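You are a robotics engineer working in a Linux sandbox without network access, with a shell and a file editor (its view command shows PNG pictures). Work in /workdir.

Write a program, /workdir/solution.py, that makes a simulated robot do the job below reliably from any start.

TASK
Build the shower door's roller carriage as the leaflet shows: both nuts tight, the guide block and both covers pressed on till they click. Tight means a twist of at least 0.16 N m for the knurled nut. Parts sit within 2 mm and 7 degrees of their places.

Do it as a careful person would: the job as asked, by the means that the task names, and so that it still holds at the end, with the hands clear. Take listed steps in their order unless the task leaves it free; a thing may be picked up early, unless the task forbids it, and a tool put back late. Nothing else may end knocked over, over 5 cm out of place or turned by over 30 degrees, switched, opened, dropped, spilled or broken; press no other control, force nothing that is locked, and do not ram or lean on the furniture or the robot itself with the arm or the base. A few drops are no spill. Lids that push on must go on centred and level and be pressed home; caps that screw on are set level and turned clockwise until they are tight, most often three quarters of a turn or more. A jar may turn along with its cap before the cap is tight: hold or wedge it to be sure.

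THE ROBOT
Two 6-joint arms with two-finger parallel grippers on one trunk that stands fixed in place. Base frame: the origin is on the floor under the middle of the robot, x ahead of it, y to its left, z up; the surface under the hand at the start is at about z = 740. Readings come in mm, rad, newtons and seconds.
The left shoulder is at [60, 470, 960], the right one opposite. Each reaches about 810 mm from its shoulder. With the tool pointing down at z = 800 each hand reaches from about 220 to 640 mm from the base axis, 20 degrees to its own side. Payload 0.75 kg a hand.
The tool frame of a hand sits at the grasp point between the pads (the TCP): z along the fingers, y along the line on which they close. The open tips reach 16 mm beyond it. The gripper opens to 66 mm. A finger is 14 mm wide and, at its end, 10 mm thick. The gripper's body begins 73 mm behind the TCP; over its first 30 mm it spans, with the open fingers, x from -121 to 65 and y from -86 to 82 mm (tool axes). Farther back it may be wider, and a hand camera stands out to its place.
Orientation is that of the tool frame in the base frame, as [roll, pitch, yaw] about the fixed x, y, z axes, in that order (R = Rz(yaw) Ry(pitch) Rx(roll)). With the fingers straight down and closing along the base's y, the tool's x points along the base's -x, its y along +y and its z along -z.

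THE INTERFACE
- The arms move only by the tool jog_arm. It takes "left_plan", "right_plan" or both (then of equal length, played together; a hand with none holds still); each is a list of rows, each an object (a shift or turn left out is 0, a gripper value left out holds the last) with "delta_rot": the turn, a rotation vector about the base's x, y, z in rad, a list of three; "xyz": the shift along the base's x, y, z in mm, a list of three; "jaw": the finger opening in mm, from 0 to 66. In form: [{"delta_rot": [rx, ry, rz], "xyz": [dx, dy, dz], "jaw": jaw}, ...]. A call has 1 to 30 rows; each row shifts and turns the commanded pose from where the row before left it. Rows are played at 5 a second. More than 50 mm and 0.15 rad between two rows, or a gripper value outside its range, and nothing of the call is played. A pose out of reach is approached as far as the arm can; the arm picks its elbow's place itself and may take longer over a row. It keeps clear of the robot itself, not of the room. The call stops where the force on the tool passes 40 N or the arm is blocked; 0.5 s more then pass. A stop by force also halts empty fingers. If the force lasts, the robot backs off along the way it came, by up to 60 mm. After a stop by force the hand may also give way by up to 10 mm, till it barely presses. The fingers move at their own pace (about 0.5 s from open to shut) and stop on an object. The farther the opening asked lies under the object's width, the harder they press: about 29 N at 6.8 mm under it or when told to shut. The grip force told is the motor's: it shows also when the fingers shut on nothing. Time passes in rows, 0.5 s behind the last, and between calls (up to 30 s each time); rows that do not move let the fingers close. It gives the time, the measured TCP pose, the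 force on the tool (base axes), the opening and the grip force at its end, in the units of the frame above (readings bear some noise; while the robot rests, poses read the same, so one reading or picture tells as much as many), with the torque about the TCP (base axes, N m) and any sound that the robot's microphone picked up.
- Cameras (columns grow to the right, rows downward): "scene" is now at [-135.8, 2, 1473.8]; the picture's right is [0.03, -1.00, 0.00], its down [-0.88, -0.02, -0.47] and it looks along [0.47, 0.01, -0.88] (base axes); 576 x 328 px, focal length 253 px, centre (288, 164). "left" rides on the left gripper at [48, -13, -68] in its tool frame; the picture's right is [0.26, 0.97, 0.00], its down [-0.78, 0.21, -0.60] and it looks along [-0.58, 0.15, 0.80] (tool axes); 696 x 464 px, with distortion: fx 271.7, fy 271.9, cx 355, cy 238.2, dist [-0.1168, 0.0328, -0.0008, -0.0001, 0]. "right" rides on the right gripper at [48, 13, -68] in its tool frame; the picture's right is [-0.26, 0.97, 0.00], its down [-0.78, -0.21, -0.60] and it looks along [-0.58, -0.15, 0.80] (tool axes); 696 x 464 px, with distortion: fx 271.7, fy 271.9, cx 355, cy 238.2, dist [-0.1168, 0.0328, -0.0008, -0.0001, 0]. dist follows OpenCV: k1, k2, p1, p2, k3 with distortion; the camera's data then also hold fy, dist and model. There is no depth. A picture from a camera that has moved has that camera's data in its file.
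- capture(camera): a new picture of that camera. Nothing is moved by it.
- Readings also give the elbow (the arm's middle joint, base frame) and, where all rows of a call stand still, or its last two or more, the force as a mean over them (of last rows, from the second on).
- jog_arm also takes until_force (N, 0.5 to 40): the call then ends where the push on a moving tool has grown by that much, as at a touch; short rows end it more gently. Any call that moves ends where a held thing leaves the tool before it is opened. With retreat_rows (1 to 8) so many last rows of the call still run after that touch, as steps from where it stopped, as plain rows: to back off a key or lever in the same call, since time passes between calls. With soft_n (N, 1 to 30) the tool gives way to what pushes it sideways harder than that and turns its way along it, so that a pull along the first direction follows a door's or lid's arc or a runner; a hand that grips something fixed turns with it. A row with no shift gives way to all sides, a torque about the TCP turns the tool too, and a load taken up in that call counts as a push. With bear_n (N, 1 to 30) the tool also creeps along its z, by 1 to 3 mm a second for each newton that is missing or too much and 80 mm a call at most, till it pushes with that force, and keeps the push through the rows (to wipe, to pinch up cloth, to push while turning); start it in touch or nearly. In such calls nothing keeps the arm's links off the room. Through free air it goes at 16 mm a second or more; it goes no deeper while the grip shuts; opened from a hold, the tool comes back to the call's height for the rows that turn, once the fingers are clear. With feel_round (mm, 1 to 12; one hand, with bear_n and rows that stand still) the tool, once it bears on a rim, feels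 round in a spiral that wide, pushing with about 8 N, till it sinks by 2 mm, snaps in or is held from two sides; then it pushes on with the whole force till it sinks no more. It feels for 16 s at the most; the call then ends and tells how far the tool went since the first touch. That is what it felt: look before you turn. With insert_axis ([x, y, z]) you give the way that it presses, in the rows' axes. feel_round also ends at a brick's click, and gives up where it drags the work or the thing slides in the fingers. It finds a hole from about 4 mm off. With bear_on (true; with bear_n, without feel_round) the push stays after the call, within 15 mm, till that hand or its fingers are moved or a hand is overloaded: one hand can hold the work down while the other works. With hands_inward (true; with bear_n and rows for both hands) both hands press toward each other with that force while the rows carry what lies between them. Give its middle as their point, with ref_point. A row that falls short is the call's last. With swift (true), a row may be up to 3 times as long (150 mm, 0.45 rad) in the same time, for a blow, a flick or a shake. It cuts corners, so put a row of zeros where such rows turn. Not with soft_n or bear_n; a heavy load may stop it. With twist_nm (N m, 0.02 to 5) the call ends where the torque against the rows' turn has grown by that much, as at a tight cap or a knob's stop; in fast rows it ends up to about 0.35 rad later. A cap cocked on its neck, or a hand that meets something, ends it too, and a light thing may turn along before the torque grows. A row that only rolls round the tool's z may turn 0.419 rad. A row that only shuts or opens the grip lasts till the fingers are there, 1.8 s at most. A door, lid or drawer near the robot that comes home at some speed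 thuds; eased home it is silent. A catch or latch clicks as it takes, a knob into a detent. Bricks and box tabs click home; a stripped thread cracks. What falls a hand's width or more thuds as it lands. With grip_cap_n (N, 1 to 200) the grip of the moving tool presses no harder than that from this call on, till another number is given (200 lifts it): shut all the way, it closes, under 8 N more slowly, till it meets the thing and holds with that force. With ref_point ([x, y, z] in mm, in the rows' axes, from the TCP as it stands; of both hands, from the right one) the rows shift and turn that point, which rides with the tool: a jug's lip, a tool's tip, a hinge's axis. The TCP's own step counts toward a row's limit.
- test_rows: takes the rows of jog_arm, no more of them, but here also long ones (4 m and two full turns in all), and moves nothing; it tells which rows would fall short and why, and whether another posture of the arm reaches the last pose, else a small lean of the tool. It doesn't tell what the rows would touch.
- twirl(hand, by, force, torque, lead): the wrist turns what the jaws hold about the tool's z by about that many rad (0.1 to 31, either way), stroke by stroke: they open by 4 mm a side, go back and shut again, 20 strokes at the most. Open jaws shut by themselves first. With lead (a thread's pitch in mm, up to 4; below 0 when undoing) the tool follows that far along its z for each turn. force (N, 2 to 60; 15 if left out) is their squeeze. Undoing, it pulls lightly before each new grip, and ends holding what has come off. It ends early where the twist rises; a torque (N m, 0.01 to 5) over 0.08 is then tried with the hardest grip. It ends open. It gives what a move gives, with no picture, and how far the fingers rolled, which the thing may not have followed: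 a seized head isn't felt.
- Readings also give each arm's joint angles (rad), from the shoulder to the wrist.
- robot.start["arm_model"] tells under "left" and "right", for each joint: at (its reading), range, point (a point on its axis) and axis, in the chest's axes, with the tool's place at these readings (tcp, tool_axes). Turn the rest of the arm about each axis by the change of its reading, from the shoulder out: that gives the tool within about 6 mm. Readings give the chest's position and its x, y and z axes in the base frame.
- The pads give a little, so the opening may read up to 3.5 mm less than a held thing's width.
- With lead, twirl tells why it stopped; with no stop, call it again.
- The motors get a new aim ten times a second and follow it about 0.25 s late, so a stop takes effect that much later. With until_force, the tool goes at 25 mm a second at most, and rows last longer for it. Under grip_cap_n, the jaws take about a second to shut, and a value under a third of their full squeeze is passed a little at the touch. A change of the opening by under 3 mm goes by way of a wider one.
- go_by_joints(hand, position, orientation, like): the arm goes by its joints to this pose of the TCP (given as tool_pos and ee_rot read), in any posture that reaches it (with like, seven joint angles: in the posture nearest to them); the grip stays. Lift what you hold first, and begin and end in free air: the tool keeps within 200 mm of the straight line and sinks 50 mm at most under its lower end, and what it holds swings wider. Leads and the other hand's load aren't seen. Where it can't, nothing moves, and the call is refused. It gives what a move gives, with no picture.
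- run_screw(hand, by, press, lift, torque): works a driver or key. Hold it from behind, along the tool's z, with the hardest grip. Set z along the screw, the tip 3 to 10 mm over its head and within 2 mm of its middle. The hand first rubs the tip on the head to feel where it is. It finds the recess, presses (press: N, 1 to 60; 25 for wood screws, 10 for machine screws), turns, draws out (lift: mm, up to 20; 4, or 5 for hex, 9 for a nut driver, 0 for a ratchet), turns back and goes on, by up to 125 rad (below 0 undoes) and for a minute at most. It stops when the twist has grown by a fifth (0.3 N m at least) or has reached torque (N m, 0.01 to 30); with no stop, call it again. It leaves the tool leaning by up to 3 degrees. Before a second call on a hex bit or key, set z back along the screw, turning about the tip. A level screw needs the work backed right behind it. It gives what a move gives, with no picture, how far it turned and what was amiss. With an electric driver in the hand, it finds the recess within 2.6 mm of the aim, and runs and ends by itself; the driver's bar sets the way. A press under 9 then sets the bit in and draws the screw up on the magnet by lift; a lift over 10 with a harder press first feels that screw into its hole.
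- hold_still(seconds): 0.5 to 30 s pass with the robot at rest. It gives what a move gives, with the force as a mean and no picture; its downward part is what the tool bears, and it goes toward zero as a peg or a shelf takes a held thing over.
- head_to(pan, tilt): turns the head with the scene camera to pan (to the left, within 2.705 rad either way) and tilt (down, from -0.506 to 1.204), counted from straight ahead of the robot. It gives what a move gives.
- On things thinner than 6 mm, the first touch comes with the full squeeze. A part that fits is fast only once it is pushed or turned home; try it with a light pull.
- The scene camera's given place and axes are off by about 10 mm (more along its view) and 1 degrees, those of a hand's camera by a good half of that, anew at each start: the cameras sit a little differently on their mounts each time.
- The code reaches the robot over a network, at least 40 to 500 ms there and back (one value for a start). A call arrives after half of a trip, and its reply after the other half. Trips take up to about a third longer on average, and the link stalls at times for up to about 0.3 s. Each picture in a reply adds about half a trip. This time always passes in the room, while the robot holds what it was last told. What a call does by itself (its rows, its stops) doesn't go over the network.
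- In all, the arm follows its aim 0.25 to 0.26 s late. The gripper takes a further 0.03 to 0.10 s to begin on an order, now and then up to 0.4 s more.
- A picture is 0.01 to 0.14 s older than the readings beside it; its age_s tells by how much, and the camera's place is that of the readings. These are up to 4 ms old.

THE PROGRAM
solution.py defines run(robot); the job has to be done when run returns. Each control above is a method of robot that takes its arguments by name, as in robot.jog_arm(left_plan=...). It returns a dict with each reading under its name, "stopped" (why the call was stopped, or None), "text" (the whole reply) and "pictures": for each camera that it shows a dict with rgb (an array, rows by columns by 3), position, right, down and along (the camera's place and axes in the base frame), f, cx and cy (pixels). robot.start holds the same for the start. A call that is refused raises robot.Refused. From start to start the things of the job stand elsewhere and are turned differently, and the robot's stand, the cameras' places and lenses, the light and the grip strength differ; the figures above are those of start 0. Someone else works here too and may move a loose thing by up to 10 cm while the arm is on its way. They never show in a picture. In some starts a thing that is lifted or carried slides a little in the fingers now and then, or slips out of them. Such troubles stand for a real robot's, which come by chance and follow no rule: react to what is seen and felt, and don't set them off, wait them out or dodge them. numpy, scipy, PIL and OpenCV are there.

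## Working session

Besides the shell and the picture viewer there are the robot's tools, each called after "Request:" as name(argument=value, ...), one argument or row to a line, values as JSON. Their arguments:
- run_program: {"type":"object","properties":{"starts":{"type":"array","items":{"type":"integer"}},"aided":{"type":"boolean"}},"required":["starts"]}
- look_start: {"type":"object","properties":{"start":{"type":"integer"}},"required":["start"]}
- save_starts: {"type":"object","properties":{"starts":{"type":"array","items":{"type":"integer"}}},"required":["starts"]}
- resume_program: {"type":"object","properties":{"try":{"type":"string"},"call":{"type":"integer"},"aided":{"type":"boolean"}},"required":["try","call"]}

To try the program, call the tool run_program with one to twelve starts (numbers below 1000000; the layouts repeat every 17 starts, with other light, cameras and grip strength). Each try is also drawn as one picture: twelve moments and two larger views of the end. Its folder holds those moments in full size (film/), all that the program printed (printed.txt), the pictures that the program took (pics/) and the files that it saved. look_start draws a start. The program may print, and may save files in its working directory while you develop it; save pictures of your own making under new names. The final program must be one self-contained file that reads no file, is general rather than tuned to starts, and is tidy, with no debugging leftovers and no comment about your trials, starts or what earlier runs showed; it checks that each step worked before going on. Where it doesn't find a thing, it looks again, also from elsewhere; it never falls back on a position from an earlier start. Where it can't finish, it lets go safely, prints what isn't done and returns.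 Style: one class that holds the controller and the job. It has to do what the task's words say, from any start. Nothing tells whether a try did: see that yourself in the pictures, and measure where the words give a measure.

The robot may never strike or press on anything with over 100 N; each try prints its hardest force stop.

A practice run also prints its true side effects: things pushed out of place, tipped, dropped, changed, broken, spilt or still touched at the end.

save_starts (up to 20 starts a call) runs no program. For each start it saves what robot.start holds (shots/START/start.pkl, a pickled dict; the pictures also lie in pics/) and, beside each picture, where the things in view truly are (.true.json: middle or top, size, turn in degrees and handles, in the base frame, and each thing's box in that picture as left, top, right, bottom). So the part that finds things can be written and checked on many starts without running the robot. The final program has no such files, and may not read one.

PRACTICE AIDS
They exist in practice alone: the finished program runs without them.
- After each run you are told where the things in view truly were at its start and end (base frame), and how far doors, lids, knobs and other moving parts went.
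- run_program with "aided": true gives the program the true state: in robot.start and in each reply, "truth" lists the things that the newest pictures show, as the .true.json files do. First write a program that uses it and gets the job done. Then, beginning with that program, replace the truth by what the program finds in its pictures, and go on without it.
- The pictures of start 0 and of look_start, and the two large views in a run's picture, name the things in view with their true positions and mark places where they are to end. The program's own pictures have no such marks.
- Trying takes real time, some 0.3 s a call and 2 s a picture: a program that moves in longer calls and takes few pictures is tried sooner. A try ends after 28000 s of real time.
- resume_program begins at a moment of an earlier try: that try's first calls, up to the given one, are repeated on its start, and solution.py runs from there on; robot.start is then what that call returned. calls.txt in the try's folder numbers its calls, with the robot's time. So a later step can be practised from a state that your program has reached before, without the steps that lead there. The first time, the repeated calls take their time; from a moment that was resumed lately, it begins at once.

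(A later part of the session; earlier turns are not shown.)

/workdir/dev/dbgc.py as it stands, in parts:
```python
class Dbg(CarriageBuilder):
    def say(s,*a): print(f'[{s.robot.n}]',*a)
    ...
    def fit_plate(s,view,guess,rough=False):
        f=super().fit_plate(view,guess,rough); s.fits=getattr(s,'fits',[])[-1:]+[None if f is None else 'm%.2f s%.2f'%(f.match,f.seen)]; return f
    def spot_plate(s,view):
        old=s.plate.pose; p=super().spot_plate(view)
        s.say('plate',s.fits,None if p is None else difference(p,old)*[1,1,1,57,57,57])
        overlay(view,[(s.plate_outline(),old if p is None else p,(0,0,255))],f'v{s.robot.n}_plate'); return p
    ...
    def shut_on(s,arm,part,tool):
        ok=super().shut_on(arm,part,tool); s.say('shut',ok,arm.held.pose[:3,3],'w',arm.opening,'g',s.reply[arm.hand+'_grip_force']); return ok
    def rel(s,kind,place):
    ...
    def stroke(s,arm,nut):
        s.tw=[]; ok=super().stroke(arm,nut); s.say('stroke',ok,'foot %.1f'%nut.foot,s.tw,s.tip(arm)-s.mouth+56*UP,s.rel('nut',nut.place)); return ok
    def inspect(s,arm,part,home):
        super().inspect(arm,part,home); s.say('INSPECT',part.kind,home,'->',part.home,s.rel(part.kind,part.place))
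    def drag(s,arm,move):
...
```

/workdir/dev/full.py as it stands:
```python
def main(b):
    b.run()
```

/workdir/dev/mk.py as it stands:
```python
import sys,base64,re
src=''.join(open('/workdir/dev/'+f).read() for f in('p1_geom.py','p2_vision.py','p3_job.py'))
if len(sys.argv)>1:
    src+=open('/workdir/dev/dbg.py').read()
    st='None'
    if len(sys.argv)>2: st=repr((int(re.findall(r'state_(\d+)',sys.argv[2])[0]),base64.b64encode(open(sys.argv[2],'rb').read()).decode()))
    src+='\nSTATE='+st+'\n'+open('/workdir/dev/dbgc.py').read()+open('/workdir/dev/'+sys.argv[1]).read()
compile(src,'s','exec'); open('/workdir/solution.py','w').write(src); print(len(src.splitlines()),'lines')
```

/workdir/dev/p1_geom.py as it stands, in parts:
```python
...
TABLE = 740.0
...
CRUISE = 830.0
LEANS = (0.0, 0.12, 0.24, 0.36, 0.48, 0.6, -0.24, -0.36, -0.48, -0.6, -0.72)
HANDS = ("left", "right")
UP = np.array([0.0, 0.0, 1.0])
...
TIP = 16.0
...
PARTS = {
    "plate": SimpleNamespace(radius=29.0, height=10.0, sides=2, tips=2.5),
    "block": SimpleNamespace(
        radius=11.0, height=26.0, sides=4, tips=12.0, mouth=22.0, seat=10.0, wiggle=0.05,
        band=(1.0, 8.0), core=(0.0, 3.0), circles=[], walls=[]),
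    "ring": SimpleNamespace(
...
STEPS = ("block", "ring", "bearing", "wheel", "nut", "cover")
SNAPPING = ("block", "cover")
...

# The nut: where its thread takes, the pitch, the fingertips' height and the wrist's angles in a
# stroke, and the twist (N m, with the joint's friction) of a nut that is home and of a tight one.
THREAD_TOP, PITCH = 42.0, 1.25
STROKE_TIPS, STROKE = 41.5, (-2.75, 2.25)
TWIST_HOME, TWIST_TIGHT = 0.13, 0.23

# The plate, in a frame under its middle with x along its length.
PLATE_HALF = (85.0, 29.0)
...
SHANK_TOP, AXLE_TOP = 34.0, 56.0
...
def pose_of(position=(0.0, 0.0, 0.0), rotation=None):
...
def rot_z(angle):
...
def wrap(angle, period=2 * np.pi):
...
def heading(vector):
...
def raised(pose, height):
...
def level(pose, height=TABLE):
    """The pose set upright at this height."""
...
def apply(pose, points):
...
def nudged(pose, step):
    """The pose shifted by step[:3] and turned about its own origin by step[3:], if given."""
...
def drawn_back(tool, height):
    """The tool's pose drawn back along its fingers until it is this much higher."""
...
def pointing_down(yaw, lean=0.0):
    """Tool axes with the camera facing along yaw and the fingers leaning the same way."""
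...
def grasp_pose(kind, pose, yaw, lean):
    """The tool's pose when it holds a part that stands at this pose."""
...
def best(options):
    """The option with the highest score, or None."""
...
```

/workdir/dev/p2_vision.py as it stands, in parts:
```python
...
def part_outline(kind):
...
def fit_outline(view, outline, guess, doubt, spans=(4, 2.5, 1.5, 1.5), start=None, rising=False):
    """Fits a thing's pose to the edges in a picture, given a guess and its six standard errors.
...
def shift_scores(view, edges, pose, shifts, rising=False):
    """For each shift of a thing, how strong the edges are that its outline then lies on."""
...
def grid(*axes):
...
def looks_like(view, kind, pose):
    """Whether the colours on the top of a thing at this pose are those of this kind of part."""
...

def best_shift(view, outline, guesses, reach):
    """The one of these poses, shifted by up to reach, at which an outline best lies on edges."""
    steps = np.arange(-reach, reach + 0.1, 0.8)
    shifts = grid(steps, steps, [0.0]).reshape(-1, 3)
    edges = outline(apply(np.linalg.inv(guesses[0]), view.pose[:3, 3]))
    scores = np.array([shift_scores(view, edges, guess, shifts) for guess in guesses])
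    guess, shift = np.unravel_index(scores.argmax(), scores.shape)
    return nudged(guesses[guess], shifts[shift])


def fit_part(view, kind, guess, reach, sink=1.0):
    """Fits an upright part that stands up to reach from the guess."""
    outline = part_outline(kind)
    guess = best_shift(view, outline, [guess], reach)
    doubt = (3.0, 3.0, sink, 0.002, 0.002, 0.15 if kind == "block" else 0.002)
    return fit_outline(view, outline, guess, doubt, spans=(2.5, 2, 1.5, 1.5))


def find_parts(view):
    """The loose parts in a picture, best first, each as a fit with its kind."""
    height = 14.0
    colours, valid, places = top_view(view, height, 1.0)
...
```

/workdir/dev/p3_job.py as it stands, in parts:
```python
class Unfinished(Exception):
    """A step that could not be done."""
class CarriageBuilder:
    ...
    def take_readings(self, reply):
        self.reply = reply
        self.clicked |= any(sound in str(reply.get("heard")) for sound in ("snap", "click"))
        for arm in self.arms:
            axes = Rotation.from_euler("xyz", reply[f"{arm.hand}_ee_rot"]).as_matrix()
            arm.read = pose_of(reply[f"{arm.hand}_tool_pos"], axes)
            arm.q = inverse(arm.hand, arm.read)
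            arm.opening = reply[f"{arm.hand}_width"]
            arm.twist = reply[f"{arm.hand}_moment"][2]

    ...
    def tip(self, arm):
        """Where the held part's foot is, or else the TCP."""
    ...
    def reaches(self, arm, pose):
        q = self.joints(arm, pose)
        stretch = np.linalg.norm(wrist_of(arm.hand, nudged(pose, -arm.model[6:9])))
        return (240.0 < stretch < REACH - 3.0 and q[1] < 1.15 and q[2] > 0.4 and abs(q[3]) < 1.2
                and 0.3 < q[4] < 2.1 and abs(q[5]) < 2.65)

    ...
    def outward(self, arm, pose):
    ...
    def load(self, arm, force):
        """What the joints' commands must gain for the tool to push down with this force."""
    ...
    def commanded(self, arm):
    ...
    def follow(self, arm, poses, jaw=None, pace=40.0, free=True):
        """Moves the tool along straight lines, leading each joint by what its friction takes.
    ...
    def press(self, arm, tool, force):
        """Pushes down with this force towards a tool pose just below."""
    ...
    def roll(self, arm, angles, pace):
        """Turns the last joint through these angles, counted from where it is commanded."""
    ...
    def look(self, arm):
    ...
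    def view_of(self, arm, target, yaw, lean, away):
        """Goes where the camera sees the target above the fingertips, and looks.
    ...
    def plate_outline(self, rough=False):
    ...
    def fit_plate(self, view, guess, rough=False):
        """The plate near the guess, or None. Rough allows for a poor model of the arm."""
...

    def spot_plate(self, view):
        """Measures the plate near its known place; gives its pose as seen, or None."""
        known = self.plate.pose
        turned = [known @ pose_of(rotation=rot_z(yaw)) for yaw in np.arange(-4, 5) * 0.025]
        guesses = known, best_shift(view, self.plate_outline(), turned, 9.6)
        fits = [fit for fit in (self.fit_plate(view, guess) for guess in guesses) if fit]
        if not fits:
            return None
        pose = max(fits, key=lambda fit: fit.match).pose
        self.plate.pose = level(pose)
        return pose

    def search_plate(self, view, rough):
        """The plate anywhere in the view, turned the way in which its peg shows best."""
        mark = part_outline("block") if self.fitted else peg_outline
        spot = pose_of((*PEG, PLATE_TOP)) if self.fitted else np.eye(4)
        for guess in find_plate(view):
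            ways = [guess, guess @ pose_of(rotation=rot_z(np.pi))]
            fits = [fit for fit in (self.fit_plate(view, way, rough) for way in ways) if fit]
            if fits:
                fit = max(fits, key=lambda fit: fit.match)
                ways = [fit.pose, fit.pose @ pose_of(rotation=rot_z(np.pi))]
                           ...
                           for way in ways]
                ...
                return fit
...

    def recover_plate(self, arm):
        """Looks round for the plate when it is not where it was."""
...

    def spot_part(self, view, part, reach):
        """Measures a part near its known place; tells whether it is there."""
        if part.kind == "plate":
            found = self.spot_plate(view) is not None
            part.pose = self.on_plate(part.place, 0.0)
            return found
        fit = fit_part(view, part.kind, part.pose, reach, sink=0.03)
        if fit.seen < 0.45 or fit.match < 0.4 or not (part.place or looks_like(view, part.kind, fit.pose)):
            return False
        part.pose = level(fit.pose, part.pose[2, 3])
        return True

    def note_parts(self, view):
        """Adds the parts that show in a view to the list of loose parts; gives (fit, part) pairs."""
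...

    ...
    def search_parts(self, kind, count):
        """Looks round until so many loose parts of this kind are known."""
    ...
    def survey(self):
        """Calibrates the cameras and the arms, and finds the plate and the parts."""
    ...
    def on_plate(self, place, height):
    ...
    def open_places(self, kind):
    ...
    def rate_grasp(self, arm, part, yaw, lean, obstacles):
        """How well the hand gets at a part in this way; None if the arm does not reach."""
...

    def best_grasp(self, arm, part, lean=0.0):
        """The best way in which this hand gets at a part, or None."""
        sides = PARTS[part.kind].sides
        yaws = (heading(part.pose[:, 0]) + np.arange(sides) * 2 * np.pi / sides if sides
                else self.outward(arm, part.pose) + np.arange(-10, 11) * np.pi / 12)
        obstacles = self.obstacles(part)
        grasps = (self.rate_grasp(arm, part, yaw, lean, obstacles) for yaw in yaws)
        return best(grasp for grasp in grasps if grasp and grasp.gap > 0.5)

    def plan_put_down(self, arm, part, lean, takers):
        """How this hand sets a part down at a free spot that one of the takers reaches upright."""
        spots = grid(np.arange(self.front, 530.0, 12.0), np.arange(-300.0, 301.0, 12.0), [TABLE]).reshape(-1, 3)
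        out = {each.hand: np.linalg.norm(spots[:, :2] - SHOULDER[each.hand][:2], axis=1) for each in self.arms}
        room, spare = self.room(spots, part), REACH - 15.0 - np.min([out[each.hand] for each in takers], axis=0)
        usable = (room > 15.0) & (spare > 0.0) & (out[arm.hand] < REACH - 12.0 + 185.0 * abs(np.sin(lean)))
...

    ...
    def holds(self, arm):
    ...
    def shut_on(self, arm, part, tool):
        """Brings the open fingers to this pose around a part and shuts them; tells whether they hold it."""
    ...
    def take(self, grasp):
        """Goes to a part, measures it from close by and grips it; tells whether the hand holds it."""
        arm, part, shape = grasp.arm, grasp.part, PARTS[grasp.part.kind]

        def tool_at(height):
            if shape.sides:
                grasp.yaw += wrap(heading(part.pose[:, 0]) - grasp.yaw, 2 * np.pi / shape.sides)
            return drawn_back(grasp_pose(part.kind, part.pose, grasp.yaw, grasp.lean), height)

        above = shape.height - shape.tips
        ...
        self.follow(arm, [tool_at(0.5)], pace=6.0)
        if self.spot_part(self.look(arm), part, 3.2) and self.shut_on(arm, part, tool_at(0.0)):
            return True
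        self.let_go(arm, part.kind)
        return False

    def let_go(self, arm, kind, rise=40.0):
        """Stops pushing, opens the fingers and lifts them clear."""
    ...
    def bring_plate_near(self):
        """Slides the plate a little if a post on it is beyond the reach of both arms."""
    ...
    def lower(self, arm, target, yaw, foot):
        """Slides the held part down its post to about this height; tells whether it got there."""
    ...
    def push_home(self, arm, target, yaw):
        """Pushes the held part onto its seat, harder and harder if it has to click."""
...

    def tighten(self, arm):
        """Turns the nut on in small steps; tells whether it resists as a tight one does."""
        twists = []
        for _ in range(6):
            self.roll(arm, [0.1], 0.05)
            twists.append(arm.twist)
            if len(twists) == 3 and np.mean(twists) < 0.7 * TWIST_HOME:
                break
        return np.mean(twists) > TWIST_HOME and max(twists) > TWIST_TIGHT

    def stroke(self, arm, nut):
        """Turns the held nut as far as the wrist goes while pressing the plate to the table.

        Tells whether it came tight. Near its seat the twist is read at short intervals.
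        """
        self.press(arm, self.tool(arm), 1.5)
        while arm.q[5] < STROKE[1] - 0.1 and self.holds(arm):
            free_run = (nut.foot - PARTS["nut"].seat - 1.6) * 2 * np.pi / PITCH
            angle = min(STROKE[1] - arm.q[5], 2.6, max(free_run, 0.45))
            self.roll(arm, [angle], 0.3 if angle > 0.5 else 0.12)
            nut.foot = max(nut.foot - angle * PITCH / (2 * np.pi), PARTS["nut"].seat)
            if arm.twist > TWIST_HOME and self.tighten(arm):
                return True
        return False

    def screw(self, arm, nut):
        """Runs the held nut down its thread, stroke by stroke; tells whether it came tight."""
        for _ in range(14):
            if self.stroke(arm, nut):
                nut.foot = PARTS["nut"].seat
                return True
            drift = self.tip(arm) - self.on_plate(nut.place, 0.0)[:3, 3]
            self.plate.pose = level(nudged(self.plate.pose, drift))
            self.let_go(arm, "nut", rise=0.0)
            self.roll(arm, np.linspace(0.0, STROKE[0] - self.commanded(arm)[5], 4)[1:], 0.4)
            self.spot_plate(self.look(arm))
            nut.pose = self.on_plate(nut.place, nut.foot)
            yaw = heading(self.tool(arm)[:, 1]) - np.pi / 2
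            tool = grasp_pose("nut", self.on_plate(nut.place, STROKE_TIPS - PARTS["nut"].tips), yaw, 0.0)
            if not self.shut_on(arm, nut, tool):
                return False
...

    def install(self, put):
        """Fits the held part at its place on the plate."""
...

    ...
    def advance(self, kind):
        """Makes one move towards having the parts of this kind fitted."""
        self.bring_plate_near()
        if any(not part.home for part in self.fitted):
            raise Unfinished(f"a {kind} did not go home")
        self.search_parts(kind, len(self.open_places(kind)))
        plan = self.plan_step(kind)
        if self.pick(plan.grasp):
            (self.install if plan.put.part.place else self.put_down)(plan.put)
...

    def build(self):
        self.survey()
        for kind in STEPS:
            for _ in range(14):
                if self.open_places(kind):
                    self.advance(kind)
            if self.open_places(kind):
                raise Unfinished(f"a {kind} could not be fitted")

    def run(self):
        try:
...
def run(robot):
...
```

```bash
cd /workdir; ls runs | tail -20; sed -n '/==== nut/,$p' runs/021_start0/printed.txt | cut -c1-230 | head -150
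```

```text
008_start8
009_start0
009_start10
010_start10
011_start10
012_start10
013_start10
014_start0
015_start0
016_start0
017_start0
018_start0
019_start0
020_start0
021_start0
021_start1
021_start10
021_start3
021_start5
021_start8
[250] checkpoint ==== nut t=494.4
[250] plan nut right [ 442.63 -336.72] yaw 0.00 lean 0.00 gap 75.5 -> (52.0, 0.0) yaw -0.26 gap 15.7
[252] spot nut True m0.95 s1.00 [-0.19  0.26] in tool [ 4.51  1.01 52.22]
[255] spot nut True m0.88 s1.00 [-0.23 -0.11] in tool [ 4.1  -0.61 21.82]
[256] shut True [ 4.14 -0.   21.64] w 26.8 g 29.1
[259] held nut m0.81 [ 4.08 -0.58 21.65] [-0.06 -0.58  0.01 -0.03  0.21  0.  ] w 26.8
[259] plate ['m0.55 s0.81', 'm0.55 s0.81'] [ 0.33  0.14 -0.49  0.   -0.2   0.03]
[261] held nut m0.79 [ 4.13 -0.61 21.64] [ 0.05 -0.03 -0.01  0.06  0.16 -0.01] w 26.8
[262]   peck off [-0.76 -1.   -5.54] Fz 4.0 true [-0.79 -1.48] foot 50 tilt 0 plate [362.0, -118.0] 158.0
[262] enter nut True 1
[263]   press 2.0 at [-0.58 -1.06 42.41] Fz 10.8 w 26.8 true [-0.45 -0.64] foot 42 tilt 0 plate [362.0, -118.0] 159.0
[264]   press 1.5 at [-0.58 -1.06 42.41] Fz 9.1 w 26.8 true [-0.45 -0.64] foot 42 tilt 0 plate [362.0, -118.0] 159.0
[265] stroke False foot 41.6 [0.12] [-1.08 -0.05 41.6 ] true [-0.45 -0.64] foot 41 tilt 0 plate [362.0, -118.0] 159.0
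[269] plate ['m0.58 s0.57', 'm0.58 s0.57'] [ 0.72 -0.3  -0.7   0.58 -0.31  0.01]
[270] settle 1 [ 3.39 -0.76  6.04] -> [-0.54  0.43  0.4 ]
[271] shut True [ 3.59  0.   16.18] w 26.4 g 28.4
[272]   press 1.5 at [-0.51  0.04 42.06] Fz 14.6 w 26.4 true [-0.45 -0.64] foot 41 tilt 0 plate [362.0, -118.0] 159.0
[277] stroke False foot 40.6 [0.07, 0.14, 0.06, -0.01, 0.06] [-2.87 -4.31 40.06] true [-0.14 -1.79] foot 40 tilt 0 plate [360.0, -120.0] 160.0
[281] plate ['m0.57 s0.49', 'm0.57 s0.49'] [ 0.92  1.66 -0.9   0.81 -0.14  1.69]
[282] settle 1 [ 2.49 -0.9  -1.24] -> [-0.   -0.32 -1.21]
[283] shut True [ 4.2   0.   15.57] w 26.0 g 26.1
[284]   press 1.5 at [-2.5  -3.85 40.97] Fz 13.5 w 26.0 true [-0.14 -1.79] foot 40 tilt 0 plate [360.0, -120.0] 160.0
[286] stroke False foot 39.6 [0.04, 0.12] [-4.77 -7.38 39.56] true [-0.55 -0.07] foot 40 tilt 1 plate [359.0, -123.0] 162.0
[290] plate ['m0.59 s0.50', 'm0.59 s0.49'] [ 0.33 -0.02 -0.84  0.57  0.    2.29]
[291] settle 1 [ 4.88  0.43 -1.67] -> [-1.14 -0.35 -1.07]
[292] shut True [ 5.73  0.   16.44] w 27.1 g 27.9
[293]   press 1.5 at [-5.35 -8.86 39.97] Fz 9.6 w 27.1 true [-0.55 -1.07] foot 39 tilt 0 plate [359.0, -123.0] 162.0
[301] stroke False foot 38.6 [0.01, 0.25, 0.16, 0.1, 0.11, 0.04, 0.11, 0.03] [-9.52 -8.27 36.97] true [-0.55 -1.07] foot 38 tilt 0 plate [355.0, -123.0] 162.0
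[305] plate ['m0.57 s0.47', 'm0.57 s0.47'] [ 0.69 -0.74 -1.22  0.4  -0.08  0.09]
[306] settle 1 [ 2.3  -0.67 -3.36] -> [-0.76  0.81  1.67]
[307] shut True [ 5.32  0.   20.28] w 26.9 g 28.8
[308]   press 1.5 at [-9.4  -7.92 38.79] Fz 11.7 w 26.9 true [-0.55 -1.07] foot 38 tilt 0 plate [355.0, -123.0] 162.0
[310] stroke False foot 37.6 [0.01, 0.08] [-13.4  -11.33  36.58] true [0.23 0.54] foot 38 tilt 4 plate [352.0, -126.0] 165.0
[314] plate ['m0.64 s0.47', 'm0.63 s0.47'] [ 0.97 -2.47 -1.42  0.37  0.26  2.63]
[315] settle 1 [ 5.94  3.82 -0.74] -> [ 0.87  0.81 -0.69]
[316] shut True [ 4.91  0.   18.62] w 27.0 g 28.8
[317]   press 1.5 at [-13.19 -15.8   38.08] Fz 10.9 w 27.0 true [-0.77 -0.46] foot 37 tilt 0 plate [352.0, -128.0] 165.0
[319] stroke False foot 36.6 [0.02, 0.07] [-15.26 -16.29  37.67] true [-0.14  1.19] foot 37 tilt 6 plate [351.0, -129.0] 168.0
[323] plate [None, 'm0.67 s0.47'] [ 1.   -3.11 -0.81  0.47  0.18  2.44]
[324] settle 1 [ 5.1   4.64 -1.36] -> [-0.22  0.31 -1.74]
[325] shut True [ 6.94  0.   17.94] w 26.9 g 28.7
[326]   press 1.5 at [-15.09 -20.98  37.18] Fz 10.5 w 26.9 true [-0.33 -1.7 ] foot 36 tilt 0 plate [350.0, -131.0] 167.0
[334] stroke True foot 35.6 [0.0, 0.43, 0.3, 0.23, 0.24, 0.23, 0.15, 0.1] [-21.09 -20.44  35.76] true [-0.01 -0.33] foot 35 tilt 0 plate [344.0, -134.0] 164.0
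[338] plate [None, 'm0.60 s0.99'] [-5.8  -2.5   0.03  0.1   0.08 -3.07]
[338] INSPECT nut True -> True true [-0.01 -0.33] foot 35 tilt 0 plate [344.0, -134.0] 164.0
[338] checkpoint ==== nut t=651.8
[338] plan nut left [469.5   76.72] yaw -0.26 lean 0.00 gap 15.7 -> [370.02 -12.  ] yaw 0.00 gap 40.8
[341] spot nut True m0.97 s1.00 [0.86 0.07] in tool [-4.09  0.41 47.98]
[344] spot nut True m0.79 s1.00 [-0.08 -0.02] in tool [ 4.34 -0.44 21.12]
[345] shut True [ 3.73  0.   20.71] w 26.4 g 26.6
[348] held nut m0.84 [ 4.41 -0.43 20.83] [ 0.67 -0.43  0.11  0.03  0.36  0.02] w 26.4
[353] checkpoint ==== nut t=684.2
[353] plan nut right [372.5  -11.97] yaw 0.00 lean 0.00 gap 46.4 -> (-52.0, 0.0) yaw 1.05 gap 17.5
[356] spot nut True m0.95 s1.00 [ 0.16 -0.91] in tool [-3.41 -4.25 42.54]
[359] spot nut True m0.86 s1.00 [-0.06  0.12] in tool [-0.15  0.35 16.98]
[361] settle 2 [-0.62 -2.23 -3.61] -> [ 0.38 -0.31 -0.55]
[362] shut True [ 3.64  0.   20.72] w 26.8 g 28.5
[365] held nut m0.63 [ 2.34 -0.53 20.74] [-1.29 -0.53  0.02  0.05  0.29 -0.  ] w 26.8
[365] plate ['m0.60 s0.96', 'm0.60 s0.96'] [-0.3   0.07  0.54 -0.17 -0.04  0.05]
[367] held nut m0.59 [ 2.35 -0.5  20.76] [ 0.    0.02  0.02  0.07  0.21 -0.01] w 26.8
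[369]   peck off [-0.2   0.57 -5.8 ] Fz 5.0 true [-0.99 -0.67] foot 51 tilt 1 plate [344.0, -134.0] 164.0
[369] enter nut True 2
[370]   press 2.0 at [ 0.12  0.05 40.78] Fz 7.9 w 26.8 true [-0.99 -1.67] foot 42 tilt 0 plate [344.0, -134.0] 164.0
[371]   press 1.5 at [ 0.12  0.05 40.78] Fz 8.6 w 26.8 true [-0.99 -1.67] foot 42 tilt 0 plate [344.0, -134.0] 164.0
[373] stroke False foot 41.3 [0.03, 0.08] [-1.43 -0.44 39.73] true [-0.73 -0.8 ] foot 41 tilt 0 plate [344.0, -134.0] 163.0
[377] plate ['m0.58 s0.65', 'm0.58 s0.65'] [ 0.68 -0.35 -0.05  0.27  0.23 -0.69]
[378] settle 1 [2.6  1.07 5.24] -> [-1.27  0.33  0.12]
[379] shut True [ 4.51  0.   16.11] w 26.7 g 29.0
[380]   press 1.5 at [-1.09 -0.71 40.63] Fz 7.3 w 26.7 true [ 0.27 -0.8 ] foot 41 tilt 0 plate [343.0, -134.0] 163.0
[385] stroke False foot 40.3 [0.0, 0.15, 0.09, 0.06, 0.07] [-3.87 -5.02 38.73] true [-0.17 -1.07] foot 40 tilt 1 plate [341.0, -137.0] 161.0
[389] plate ['m0.55 s0.59', 'm0.56 s0.60'] [ 0.92  0.96  0.1   0.47  0.01 -2.12]
[391] settle 2 [ 2.72 -0.01  0.48] -> [-0.39 -0.16  1.52]
[392] shut True [ 4.76  0.   18.61] w 26.7 g 26.5
[393]   press 1.5 at [-3.48 -5.8  39.33] Fz 6.2 w 26.5 true [-0.17 -1.07] foot 40 tilt 0 plate [341.0, -137.0] 161.0
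[395] stroke False foot 39.4 [0.04, 0.11] [-7.12 -8.94 38.51] true [-0.21  0.48] foot 40 tilt 2 plate [339.0, -140.0] 158.0
[399] plate ['m0.60 s0.53', 'm0.61 s0.53'] [ 0.98 -0.51 -0.21  0.19 -0.21 -3.01]
[401] settle 2 [4.56 0.83 2.11] -> [0.11 0.01 1.5 ]
[402] shut True [ 4.77  0.   19.06] w 27.4 g 28.2
[403]   press 1.5 at [ -7.19 -11.78  38.63] Fz 8.8 w 27.4 true [-0.21 -0.52] foot 39 tilt 0 plate [339.0, -141.0] 158.0
[405] stroke False foot 38.4 [-0.01, 0.04] [-10.84 -14.28  36.49] true [-0.5  -0.85] foot 38 tilt 2 plate [337.0, -143.0] 156.0
[409] plate ['m0.54 s0.48', 'm0.54 s0.48'] [ 0.94 -0.77 -0.59  0.48 -0.05 -2.48]
[410] settle 1 [5.6  1.68 0.22] -> [ 0.57 -0.24 -0.12]
[411] shut True [ 5.67 -0.   18.33] w 27.1 g 29.0
[412]   press 1.5 at [-10.58 -17.58  37.57] Fz 7.3 w 27.1 true [-0.13 -1.02] foot 38 tilt 0 plate [337.0, -144.0] 155.0
[414] stroke False foot 37.4 [0.08, 0.07] [-14.61 -19.7   35.72] true [-0.33 -0.39] foot 38 tilt 3 plate [335.0, -146.0] 153.0
[418] plate ['m0.54 s0.48', 'm0.58 s0.48'] [ 2.45 -1.4  -0.1   0.01 -0.33 -2.99]
[419] settle 1 [ 4.83  2.55 -0.58] -> [-0.47  0.23  0.92]
[420] shut True [ 7.39 -0.   19.95] w 26.9 g 28.4
[421]   press 1.5 at [-13.16 -23.84  36.56] Fz 7.1 w 26.9 true [ 0.09 -0.59] foot 37 tilt 0 plate [334.0, -148.0] 152.0
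[423] stroke False foot 36.4 [0.04, 0.07] [-18.04 -25.44  35.1 ] true [-0.57  0.78] foot 37 tilt 5 plate [333.0, -150.0] 149.0
[427] plate [None, 'm0.60 s0.47'] [ 1.94 -2.59 -0.51 -0.1  -0.81 -3.12]
[428] settle 1 [ 6.34  1.96 -0.19] -> [0.52 0.87 0.97]
[429] shut True [ 7.61 -0.   21.12] w 27.1 g 29.1
[430]   press 1.5 at [-17.3  -30.67  35.57] Fz 11.7 w 27.1 true [-0.57 -1.22] foot 36 tilt 0 plate [332.0, -152.0] 149.0
[435] stroke False foot 35.4 [0.01, 0.11, 0.1, 0.1, 0.03] [-22.88 -31.37  34.48] true [-0.11  0.08] foot 36 tilt 6 plate [330.0, -153.0] 146.0
[439] plate [None, 'm0.59 s0.45'] [ 2.55 -3.03 -0.08 -0.09 -0.64 -3.72]
[441] settle 2 [7.51 3.58 0.24] -> [-0.93 -0.4   0.63]
[442] shut True [10.4 -0.  20.9] w 26.9 g 28.9
[443]   press 1.5 at [-21.65 -38.69  34.71] Fz 5.6 w 26.9 true [-0.6  -1.17] foot 35 tilt 0 plate [329.0, -157.0] 145.0
[458] stroke True foot 34.6 [0.04, 0.05, 0.07, 0.04, 0.11, 0.12, 0.07, 0.12, 0.51, 0.46, 0.25, 0.37, 0.47, 0.29, 0.38] [-29.15 -45.99  36.11] true [-0.83  0.42] foot 35 tilt 4 plate [326.0, -158.0] 140.0
[459] STOPPED stopped in row 2 (right hand): the held thing left the tool; the commanded pose is now the measured one
[463] plate ['m0.52 s0.54', 'm0.69 s0.53'] [-2.29  1.57  1.05  0.56 -1.14 -3.78]
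[463] INSPECT nut True -> True true [-0.98 -0.99] foot 34 tilt 0 plate [326.0, -156.0] 142.0
[463] checkpoint ==== cover t=877.6
[463] plan cover left [473.72 134.46] yaw 0.00 lean 0.00 gap 30.8 -> [346.02   0.  ] yaw 0.00 gap 50.0
[466] spot cover True m0.77 s1.00 [0.74 0.08] in tool [-1.13  1.61 53.69]
[466] new parts [('ring', array([723.6 ,  63.84]), 0.1)]
[469] spot cover True m0.46 s1.00 [0.31 0.09] in tool [ 6.6  -0.49 26.98]
[471] settle 2 [ 2.26 -1.59  1.94] -> [ 0.52 -0.38  0.18]
[472] shut True [ 3.91 -0.   24.41] w 33.9 g 25.5
[475] held cover m0.66 [ 4.58 -0.32 24.56] [ 0.67 -0.32  0.15 -0.01  0.73  0.02] w 33.9
[480] checkpoint ==== cover t=911.6
[480] plan cover right [347.94  -0.99] yaw 0.00 lean 0.00 gap 59.0 -> (52.0, 0.0) yaw -0.52 gap 14.1
[483] spot cover True m0.79 s1.00 [0.52 0.42] in tool [-4.47 -2.15 52.11]
[486] spot cover True m0.67 s1.00 [-0.52 -0.47] in tool [ 2.05  0.71 23.69]
[487] shut True [ 3.83  0.   23.39] w 34.2 g 26.4
[490] held cover m0.85 [ 1.75 -0.6  23.54] [-2.08 -0.6   0.14 -0.29  0.73 -0.01] w 34.2
[490] plate ['m0.71 s0.98', 'm0.71 s0.98'] [-0.63 -1.33 -0.17 -0.31 -0.43 -0.12]
[492] held cover m0.82 [ 1.8  -0.54 23.65] [ 0.05  0.06  0.11 -0.12  0.2   0.  ] w 34.2
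[494]   peck off [-0.41 -0.34 -5.53] Fz 3.8 true [-1.02 -1.01] foot 42 tilt 0 plate [326.0, -156.0] 142.0
[494] enter cover True 2
[495] heard: snap
[495]   press 4.0 at [ 0.13  0.37 39.08] Fz 20.0 w 34.1 true [-1.02 -1.01] foot 39 tilt 0 plate [326.0, -156.0] 142.0
[499] plate ['m0.68 s0.61', 'm0.68 s0.61'] [-0.1  -0.69  0.71 -0.45 -0.08  0.02]
[499] INSPECT cover True -> True true [-1.02 -1.01] foot 39 tilt 0 plate [326.0, -156.0] 142.0
[499] checkpoint ==== cover t=945.0
[499] plan cover left [461.71 222.86] yaw 0.00 lean 0.00 gap 80.0 -> [346.02   0.  ] yaw 0.00 gap 40.0
[502] spot cover True m0.48 s1.00 [0.65 2.41] in tool [-3.23  3.49 53.83]
[504] settle 1 [4.59 0.41 0.42] -> [ 1.84 -0.5   0.78]
[506] spot cover True m0.52 s1.00 [0.27 0.23] in tool [ 5.56 -1.4  26.68]
[507] settle 1 [ 2.3  -0.26  1.45] -> [0.7  0.04 1.4 ]
[508] shut True [ 3.69 -0.   26.61] w 34.1 g 26.7
[511] held cover m0.68 [ 4.5  -0.24 26.79] [ 0.81 -0.24  0.18  0.01  0.65 -0.01] w 34.1
[516] checkpoint ==== cover t=977.2
[516] plan cover right [348.53   0.49] yaw 0.00 lean 0.00 gap 59.0 -> (-52.0, 0.0) yaw 0.00 gap 11.5
[519] spot cover True m0.65 s1.00 [ 2.73 -1.48] in tool [-5.36 -4.89 50.17]
[522] spot cover True m0.52 s1.00 [-0.15  0.18] in tool [ 2.25  0.23 22.73]
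[524] settle 2 [ 0.59 -0.24 -2.22] -> [-0.03 -0.04 -0.7 ]
[525] shut True [ 2.69 -0.   24.35] w 34.2 g 25.5
[528] held cover m0.65 [ 2.44 -0.42 24.52] [-0.25 -0.42  0.17 -0.21  0.76 -0.16] w 34.2
[528] plate ['m0.67 s0.81', 'm0.67 s0.81'] [-0.06  1.04 -0.09  0.29 -0.53  0.18]
[530] held cover m0.67 [ 2.68 -0.29 24.53] [ 0.23  0.13  0.01  0.29 -0.16  0.02] w 34.2
[532]   peck off [ 2.21  0.43 -0.36] Fz 14.0 true [2.02 0.01] foot 46 tilt 4 plate [326.0, -156.0] 142.0
[532]   wiggle off [ 2.21  0.43 -0.36]
[536]   peck off [-0.55 -0.04 -7.19] Fz 3.7 true [-0.98 -0.99] foot 39 tilt 5 plate [326.0, -156.0] 142.0
[536] enter cover True 6
[537] heard: snap
[537]   press 4.0 at [-0.4   0.08 38.11] Fz 17.9 w 34.2 true [-0.98 -0.99] foot 38 tilt 1 plate [326.0, -156.0] 142.0
[541] plate ['m0.67 s0.97', 'm0.66 s0.97'] [-0.12  0.12  0.24  0.1  -0.49 -0.16]
[541] INSPECT cover True -> True true [-0.98 -0.99] foot 39 tilt 0 plate [326.0, -156.0] 142.0
```

```bash
cd /workdir/dev; export OMP_NUM_THREADS=1; python3 -c "
import pickle,glob
st=pickle.load(open('../shots/0/start.pkl','rb'))
print([j['range'] for j in st['arm_model']['left']['joints']] if 'joints' in st['arm_model']['left'] else st['arm_model']['left'])
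for f in glob.glob('../runs/021*/log.pkl'):
    L=pickle.load(open(f,'rb'))
    print(f,[(d['n'],d['heard']) for d in L if d.get('heard')])
    print([(d['n'],d['stopped'][:60]) for d in L if d.get('stopped')])
print(L[-1].keys())
print([d for d in L if d.get('truth')][-1]['truth'])
"; sed -n '/==== wheel/,$p' ../runs/021_start5/printed.txt | cut -c1-200 | tail -30
```

```text
{'at': [1.12417, 0.68399, 0.0, 0.79308, 0.00105, 1.67988, 1.12312], 'range': [[-3.05433, 3.05433], [-1.81514, 1.22173], [0.0, 0.0], [0.03491, 3.10669], [-3.05433, 3.05433], [-1.8326, 2.19911], [-3.05433, 3.05433]], 'point': [[60.0, 470.0, -48.0], [60.0, 470.0, 0.0], [60.0, 470.0, 0.0], [161.8, 257.4, 194.9], [247.8, 77.8, 213.6], [290.8, -12.0, 222.9], [290.0, -10.6, 118.2]], 'axis': [[0.0, 0.0, -1.0], [0.9019, 0.4319, 0.0], [0.0, 0.0, 0.0], [0.9019, 0.4319, 0.0], [-0.4301, 0.898, -0.0934], [0.9019, 0.4319, -0.001], [0.0076, -0.0136, 0.9999]], 'slides': [False, False, False, False, False, False, False], 'tcp': [289.4, -9.3, 23.2], 'tool_axes': [[-1.0, 0.0002, 0.0068], [0.0003, 0.9999, 0.0136], [-0.0068, 0.0136, -0.9999]]}
../runs/021_start5/log.pkl [(106, 'snap')]
[(254, 'stopped in row 9 (left hand): the held thing left the tool; ')]
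../runs/021_start10/log.pkl [(70, 'snap')]
[(365, 'stopped in row 9 (right hand): the force on the tool passed ')]
../runs/021_start1/log.pkl [(88, 'snap'), (448, 'snap'), (467, 'snap'), (468, 'pop')]
[]
../runs/021_start3/log.pkl [(124, 'snap')]
[]
../runs/021_start0/log.pkl [(68, 'snap'), (495, 'snap'), (537, 'snap')]
[(459, 'stopped in row 2 (right hand): the held thing left the tool;')]
../runs/021_start8/log.pkl []
[]
dict_keys(['stopped', 'text', 'clock', 'left_tool_pos', 'left_ee_rot', 'left_contact_force', 'left_mean force', 'left_moment', 'left_width', 'left_grip_force', 'left_joint angles', 'left_elbow', 'right_tool_pos', 'right_ee_rot', 'right_contact_force', 'right_mean force', 'right_moment', 'right_width', 'right_grip_force', 'right_joint angles', 'right_elbow', "right joints allow a turn about the tool's z of", 'chest position', 'chest axes', 'head pan, tilt', 'truth', 'n', 'call', 'args', 'tag'])
[{'name': 'carriage plate', 'centre': [450.0, 113.0, 768.0], 'size': [170.0, 58.0, 56.0], 'yaw': -178.0, 'tilt': 0, 'foot_top_z': [740.0, 796.0]}, {'name': 'ball bearing', 'centre': [417.0, -68.0, 747.0], 'size': [29.0, 29.0, 14.0], 'yaw': -8.0, 'tilt': 0, 'foot_top_z': [740.0, 754.0]}, {'name': 'grooved wheel', 'centre': [505.0, 192.0, 749.0], 'size': [56.0, 55.0, 18.0], 'yaw': 109.0, 'tilt': 0, 'foot_top_z': [740.0, 758.0]}, {'name': 'spacer ring', 'centre': [420.0, -6.0, 745.0], 'size': [19.0, 19.0, 10.0], 'yaw': 168.0, 'tilt': 0, 'foot_top_z': [740.0, 750.0]}, {'name': 'ball bearing', 'centre': [540.0, -273.0, 747.0], 'size': [29.0, 29.0, 14.0], 'yaw': 120.0, 'tilt': 0, 'foot_top_z': [740.0, 754.0]}, {'name': 'grooved wheel', 'centre': [443.0, -186.0, 749.0], 'size': [56.0, 55.0, 18.0], 'yaw': 110.0, 'tilt': 0, 'foot_top_z': [740.0, 758.0]}, {'name': 'knurled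 nut', 'centre': [481.0, -56.0, 747.0], 'size': [27.0, 27.0, 14.0], 'yaw': 50.0, 'tilt': 0, 'foot_top_z': [740.0, 754.0]}, {'name': 'axle cover', 'centre': [646.0, 126.0, 750.0], 'size': [35.0, 35.0, 21.0], 'yaw': 21.0, 'tilt': 0, 'foot_top_z': [740.0, 761.0]}, {'name': 'knurled nut', 'centre': [330.0, 8.0, 747.0], 'size': [27.0, 27.0, 14.0], 'yaw': -66.0, 'tilt': 0, 'foot_top_z': [740.0, 754.0]}, {'name': 'axle cover', 'centre': [339.0, 199.0, 750.0], 'size': [35.0, 35.0, 21.0], 'yaw': -95.0, 'tilt': 0, 'foot_top_z': [740.0, 761.0]}, {'name': 'guide block', 'centre': [598.0, -9.0, 753.0], 'size': [22.0, 22.0, 26.0], 'yaw': 173.0, 'tilt': 0, 'foot_top_z': [740.0, 766.0]}]
[232] checkpoint ==== wheel t=479.0
[232] plan wheel left [605.92 189.7 ] yaw 0.00 lean 0.24 gap 61.1 -> [519.08 264.  ] yaw 0.00 gap 35.7
[234] spot wheel True m0.75 s1.00 [0.26 1.31] in tool [ 3.59  3.2  63.04]
[237] spot wheel True m0.45 s0.93 [0.04 0.01] in tool [ 5.15 -0.2  20.18]
[238] shut True [ 5.48 -0.   19.85] w 55.2 g 24.9
[241] held wheel m0.46 [ 5.42 -0.1  19.9 ] [-0.06 -0.1   0.05  0.12  0.64 -0.49] w 55.2
[246] checkpoint ==== wheel t=506.8
[246] plan wheel left [521.16 262.91] yaw 0.00 lean 0.00 gap 36.8 -> (-52.0, 0.0) yaw 1.31 gap 12.9
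[248] spot wheel True m0.80 s1.00 [ 0.37 -0.43] in tool [ 1.33 -0.16 57.82]
[251] spot wheel True m0.49 s0.94 [-0.02  0.05] in tool [ 3.75  0.77 18.28]
[252] shut True [ 3.16  0.   17.91] w 55.2 g 24.0
[254] STOPPED stopped in row 9 (left hand): the held thing left the tool; the commanded pose is now the measured one
[258] checkpoint ==== wheel t=526.3
[284] new parts [('cover', array([ 514.94, -214.97]), 0.15)]
[286] new parts [('ring', array([ 533.88, -233.  ]), 0.12)]
[288] new parts [('wheel', array([ 702.71, -242.6 ]), 0.07), ('cover', array([ 710.96, -202.29]), 0.13)]
[303] new parts [('cover', array([567.79, 305.93]), 0.22)]
[305] new parts [('cover', array([536.91, 270.62]), 0.09)]
[316] new parts [('cover', array([ 712.31, -232.08]), 0.09)]
Stopped: a wheel was not found. Not fitted: 2 x wheel, 2 x nut, 2 x cover.
calls 347 cpu 172
```

```bash
cd /workdir/dev; python3 - <<'EOF'
import re
def sub(f,a,b,cnt=1):
    s=open(f).read(); assert s.count(a)>=1,(f,a); assert cnt!=1 or s.count(a)==1,(f,a,s.count(a)); open(f,'w').write(s.replace(a,b))
def block(f,start,end,new):
    s=open(f).read(); i=s.index(start); j=s.index(end,i); open(f,'w').write(s[:i]+new+s[j:])
G,V,J='p1_geom.py','p2_vision.py','p3_job.py'
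sub(G,"LEANS = (0.0, 0.12, 0.24, 0.36, 0.48, 0.6, -0.24, -0.36, -0.48, -0.6, -0.72)","LEANS = (0.0, 0.12, 0.24, 0.36, 0.48, 0.6, 0.69, -0.24, -0.36, -0.48, -0.6, -0.72, -0.82, -0.92)")
block(G,"# The nut: where","# The plate, in a frame",'''# The nut: where its thread takes, the pitch, the fingertips' height and the wrist's angles in a
# stroke, and the twist (N m, with the joint's friction) of a nut that runs, is tight, or very tight.
THREAD_TOP, PITCH = 42.0, 1.25
STROKE_TIPS, STROKE = 41.5, (-2.75, 2.2)
TWIST_RUNNING, TWIST_TIGHT, TWIST_FIRM = 0.13, 0.23, 0.32

''')
block(V,"def best_shift(","def fit_part(",'''def best_shift(view, outline, guesses, reach):
    """The one of these poses, shifted by up to reach, at which an outline best lies on edges."""
    steps = np.arange(-reach, reach + 0.1, 0.8)
    shifts = grid(steps, steps, [0.0]).reshape(-1, 3)
    scores = np.array([shift_scores(view, outline(apply(np.linalg.inv(guess), view.pose[:3, 3])), guess, shifts)
                       for guess in guesses])
    guess, shift = np.unravel_index(scores.argmax(), scores.shape)
    return nudged(guesses[guess], shifts[shift])


def height_on_post(view, kind, post):
    """How high a part's foot is on the post that stands at this pose; None if it does not show there."""
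    outline, heights = part_outline(kind), np.arange(PARTS[kind].seat - 4.0, AXLE_TOP + 4.0, 0.4)
    edges = outline(apply(np.linalg.inv(raised(post, heights[0])), view.pose[:3, 3]))
    scores = shift_scores(view, edges, post, heights[:, None] * UP)
    doubt = (0.3, 0.3, 2.0, 0.002, 0.002, 0.002)
    fit = fit_outline(view, outline, raised(post, heights[scores.argmax()]), doubt, (2.5, 2, 1.5))
    return fit.pose[2, 3] - post[2, 3] if fit.seen > 0.5 and fit.match > 0.53 and scores.max() > 1.2 else None


''')
sub(J,'''        self.clicked |= any(sound in str(reply.get("heard")) for sound in ("snap", "click"))
''','''        heard = str(reply.get("heard"))
        self.clicked = (self.clicked or "snap" in heard or "click" in heard) and "pop" not in heard
''')
block(J,"    def spot_plate(","    def search_plate(",'''    def spot_plate(self, view, axle=None):
        """Measures the plate near its known place, or turned about an axle; gives its pose as seen, or None."""
        known = self.plate.pose
        turned = [known @ pose_of(rotation=rot_z(yaw)) for yaw in np.arange(-4, 5) * 0.025]
        guesses = [known, best_shift(view, self.plate_outline(), turned, 9.6)]
        if axle:
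            pivot = pose_of((*axle, 0.0))
            turned = [guesses[1] @ pivot @ pose_of(rotation=rot_z(yaw)) @ np.linalg.inv(pivot)
                      for yaw in np.arange(-70, 10) * 0.02]
            guesses.append(best_shift(view, self.plate_outline(), turned, 1.6))
        fits = [fit for fit in (self.fit_plate(view, guess) for guess in guesses) if fit]
        if not fits:
            return None
        pose = max(fits, key=lambda fit: fit.match).pose
        self.plate.pose = level(pose)
        return pose

''')
block(J,"    def spot_part(","    def note_parts(",'''    def spot_part(self, view, part, reach):
        """Measures a part near its known place; tells whether it is there."""
        if part.kind == "plate":
            found = self.spot_plate(view) is not None
            part.pose = self.on_plate(part.place, 0.0)
            return found
        fit = fit_part(view, part.kind, part.pose, reach, sink=0.03)
        if fit.seen < 0.45 or fit.match < 0.36:
            return False
        part.pose = level(fit.pose, part.pose[2, 3])
        return bool(part.place) or fit.match > 0.75 or looks_like(view, part.kind, fit.pose)

''')
sub(J,'''        if self.spot_part(self.look(arm), part, 3.2) and self.shut_on(arm, part, tool_at(0.0)):
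''','''        self.spot_part(self.look(arm), part, 3.2)
        if self.shut_on(arm, part, tool_at(0.0)):
''')
block(J,"    def best_grasp(","    def plan_put_down(",'''    def best_grasp(self, arm, part, lean=0.0):
        """The best way in which this hand gets at a part, or None."""
        sides, obstacles = PARTS[part.kind].sides, self.obstacles(part)
        yaws = (heading(part.pose[:, 0]) + np.arange(sides) * 2 * np.pi / sides if sides
                else self.outward(arm, part.pose) + np.arange(-11, 12) * np.pi / 12)
        for skews in ((0.0,), (-0.25, 0.25), (-0.5, 0.5))[:3 if sides == 4 and not part.place else 1]:
            grasps = (self.rate_grasp(arm, part, yaw + skew, lean, obstacles) for yaw in yaws for skew in skews)
            grasp = best(grasp for grasp in grasps if grasp and grasp.gap > 0.5)
            if grasp:
                grasp.score -= 10.0 * abs(skews[0])
                return grasp
        return None

''')
sub(J,'''        def tool_at(height):
            if shape.sides:
                grasp.yaw += wrap(heading(part.pose[:, 0]) - grasp.yaw, 2 * np.pi / shape.sides)
            return drawn_back(grasp_pose(part.kind, part.pose, grasp.yaw, grasp.lean), height)
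''','''        planned = heading(part.pose[:, 0])

        def tool_at(height):
            yaw = grasp.yaw + wrap(heading(part.pose[:, 0]) - planned) * bool(shape.sides)
            return drawn_back(grasp_pose(part.kind, part.pose, yaw, grasp.lean), height)
''')
sub(J,'''        arm, part, shape = grasp.arm, grasp.part, PARTS[grasp.part.kind]

        planned''','''        arm, part, shape = grasp.arm, grasp.part, PARTS[grasp.part.kind]
        planned''')
sub(J,"and abs(q[5]) < 2.65)","and abs(q[5]) < 2.8)")
block(J,"    def tighten(","    def install(",'''    def tighten(self, arm):
        """Turns the nut on in small steps, pressing the plate down; tells whether it resists as a tight one does."""
        twists = []
        for step in range(7):
            if step == 3:
                self.press(arm, self.tool(arm), 4.0)
            self.roll(arm, [0.1], 0.05)
            twists.append(arm.twist)
            if step >= 2 and not TWIST_RUNNING < np.mean(twists[-3:]) < TWIST_FIRM:
                return np.mean(twists[-3:]) > TWIST_RUNNING
        return np.mean(twists[-4:]) > TWIST_TIGHT

    def stroke(self, arm, nut):
        """Turns the held nut as far as the wrist goes while pressing the plate to the table.

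        Tells whether it came tight. Near its seat the twist is read at short intervals.
        """
        self.press(arm, self.tool(arm), 1.5 if nut.foot > PARTS["nut"].seat + 2.0 else 2.5)
        while arm.q[5] < STROKE[1] - 0.1 and self.holds(arm):
            free_run = (nut.foot - PARTS["nut"].seat - 1.2) * 2 * np.pi / PITCH
            angle, start = min(STROKE[1] - arm.q[5], 2.6, max(free_run, 0.4)), arm.q[5]
            self.roll(arm, [angle], 0.3 if angle > 0.5 else 0.12)
            if arm.twist > TWIST_RUNNING and self.tighten(arm):
                return True
            nut.foot = max(nut.foot - (arm.q[5] - start) * PITCH / (2 * np.pi), PARTS["nut"].seat)
        return False

    def grip_anew(self, arm, nut):
        """Lets the nut go, rolls the hand back and grips it upright and on the wrist's axis."""
        drift = self.tip(arm) - self.on_plate(nut.place, 0.0)[:3, 3]
        self.plate.pose = level(nudged(self.plate.pose, drift))
        self.let_go(arm, "nut", rise=0.0)
        self.roll(arm, np.linspace(0.0, STROKE[0] - self.commanded(arm)[5], 4)[1:], 0.4)
        seen = self.spot_plate(self.look(arm), nut.place)
        post = (self.plate.pose if seen is None else seen) @ pose_of((*nut.place, 0.0))
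        nut.pose = level(post, post[2, 3] + nut.foot)
        axes = pointing_down(heading(self.tool(arm)[:, 1]) - np.pi / 2)
        tool = pose_of(post[:3, 3] + (STROKE_TIPS + TIP) * UP, axes)
        if np.linalg.norm(self.tool(arm)[:2, 2]) > 0.022:
            self.follow(arm, [tool], pace=2.0)
        return self.shut_on(arm, nut, tool)

    def screw(self, arm, nut):
        """Runs the held nut down its thread, stroke by stroke; tells whether two grips in a row found it tight."""
        tight = 0
        for _ in range(16):
            if not self.grip_anew(arm, nut):
                return False
            tight = tight + 1 if self.stroke(arm, nut) else 0
            if tight == 2:
                return True
        return False

    def finish(self, arm, part, target, yaw):
        """Brings a held part that is on its post home, lets it go and checks it."""
        kind, shape = part.kind, PARTS[part.kind]
        if kind == "nut":
            self.lower(arm, target, yaw, part.foot)
            part.home = self.holds(arm) and self.screw(arm, part)
        else:
            self.lower(arm, target, yaw, shape.seat + 2.0 * (kind in SNAPPING))
            part.home = self.holds(arm) and self.push_home(arm, target, yaw)
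        self.let_go(arm, kind, TABLE + AXLE_TOP + 50.0 - self.tool(arm)[2, 3])
        part.home &= self.clicked or kind not in SNAPPING
        self.inspect(arm, part)

    def inspect(self, arm, part):
        """Looks, if need be from several sides, whether a part is on its post and low enough."""
        post, seat, feet = pose_of((*part.place, 0.0)), PARTS[part.kind].seat, []
        for yaw in (None, 0.0, 1.2, -1.2):
            view = self.look(arm) if yaw is None else self.view_of(arm, self.plate.pose @ post, yaw, 0.0, 170.0)
            plate = self.spot_plate(view, part.place if part.kind == "nut" else None)
            if plate is None and yaw is not None:
                self.recover_plate(arm)
            foot = None if plate is None else height_on_post(view, part.kind, plate @ post)
            feet += [] if foot is None else [foot]
            if feet and (feet[-1] < seat + 4.0 or len(feet) == 2):
                break
        if not feet:
            self.fitted = [other for other in self.fitted if other is not part]
            self.last_seen = self.plate.pose @ post
        elif min(feet) > seat + 4.0:
            part.foot, part.home = min(feet), False
        elif part.home:
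            part.foot = seat

    def rework(self, part):
        """Grips a part that is on its post but not home, and brings it home."""
        part.pose = self.on_plate(part.place, part.foot)
        grasp = best(self.best_grasp(arm, part) for arm in self.arms)
        if grasp is None:
            raise Unfinished(f"no hand gets at a {part.kind} that is not home")
        if self.take(grasp):
            self.clicked = False
            self.finish(grasp.arm, part, level(part.pose), grasp.yaw)
        else:
            self.inspect(grasp.arm, part)

''')
block(J,"        self.bring_plate_near()\n        if any(","        self.search_parts(kind, len","""        self.bring_plate_near()
        for part in self.fitted:
            if not part.home:
                self.rework(part)
                return
""")
block(J,"    def build(","    def run(self)",'''    def build(self):
        self.survey()
        for kind in STEPS:
            for _ in range(16):
                if self.open_places(kind):
                    self.advance(kind)
            if self.open_places(kind):
                raise Unfinished(f"a {kind} could not be fitted")

''')
D='dbgc.py'
sub(D,"""    def spot_plate(s,view):
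        old=s.plate.pose; p=super().spot_plate(view)""","""    def spot_plate(s,view,axle=None):
        old=s.plate.pose; s.fits=[]; p=super().spot_plate(view,axle)""")
sub(D,"s.fits=getattr(s,'fits',[])[-1:]+","s.fits=getattr(s,'fits',[])[-2:]+")
sub(D,"""    def inspect(s,arm,part,home):
        super().inspect(arm,part,home); s.say('INSPECT',part.kind,home,'->',part.home,s.rel(part.kind,part.place))""",
"""    def inspect(s,arm,part):
        home=part.home; n=s.robot.n; super().inspect(arm,part); s.say('INSPECT',part.kind,home,'->',part.home,'foot %.1f'%part.foot,'there' if any(p is part for p in s.fitted) else 'GONE','calls',s.robot.n-n,s.rel(part.kind,part.place))
    def rework(s,part):
        s.say('REWORK',part.kind,part.foot); s.place=part.place; s.mouth=s.on_plate(part.place,PARTS[part.kind].mouth)[:3,3]; super().rework(part)""")
sub(D,"'w',arm.opening,'g',","'tilt %.1f'%np.degrees(np.linalg.norm(s.tool(arm)[:2,2])),'w',arm.opening,'g',")
sub(D,"s.tip(arm)-s.mouth+56*UP,s.rel","s.tip(arm)-s.mouth+56*UP,'tilt %.1f tips %.1f'%(np.degrees(np.linalg.norm(s.tool(arm)[:2,2])),s.tool(arm)[2,3]-756),s.rel")
EOF
python3 mk.py full.py ../runs/021_start0/state_250.pkl
```

```text
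1767 lines
```

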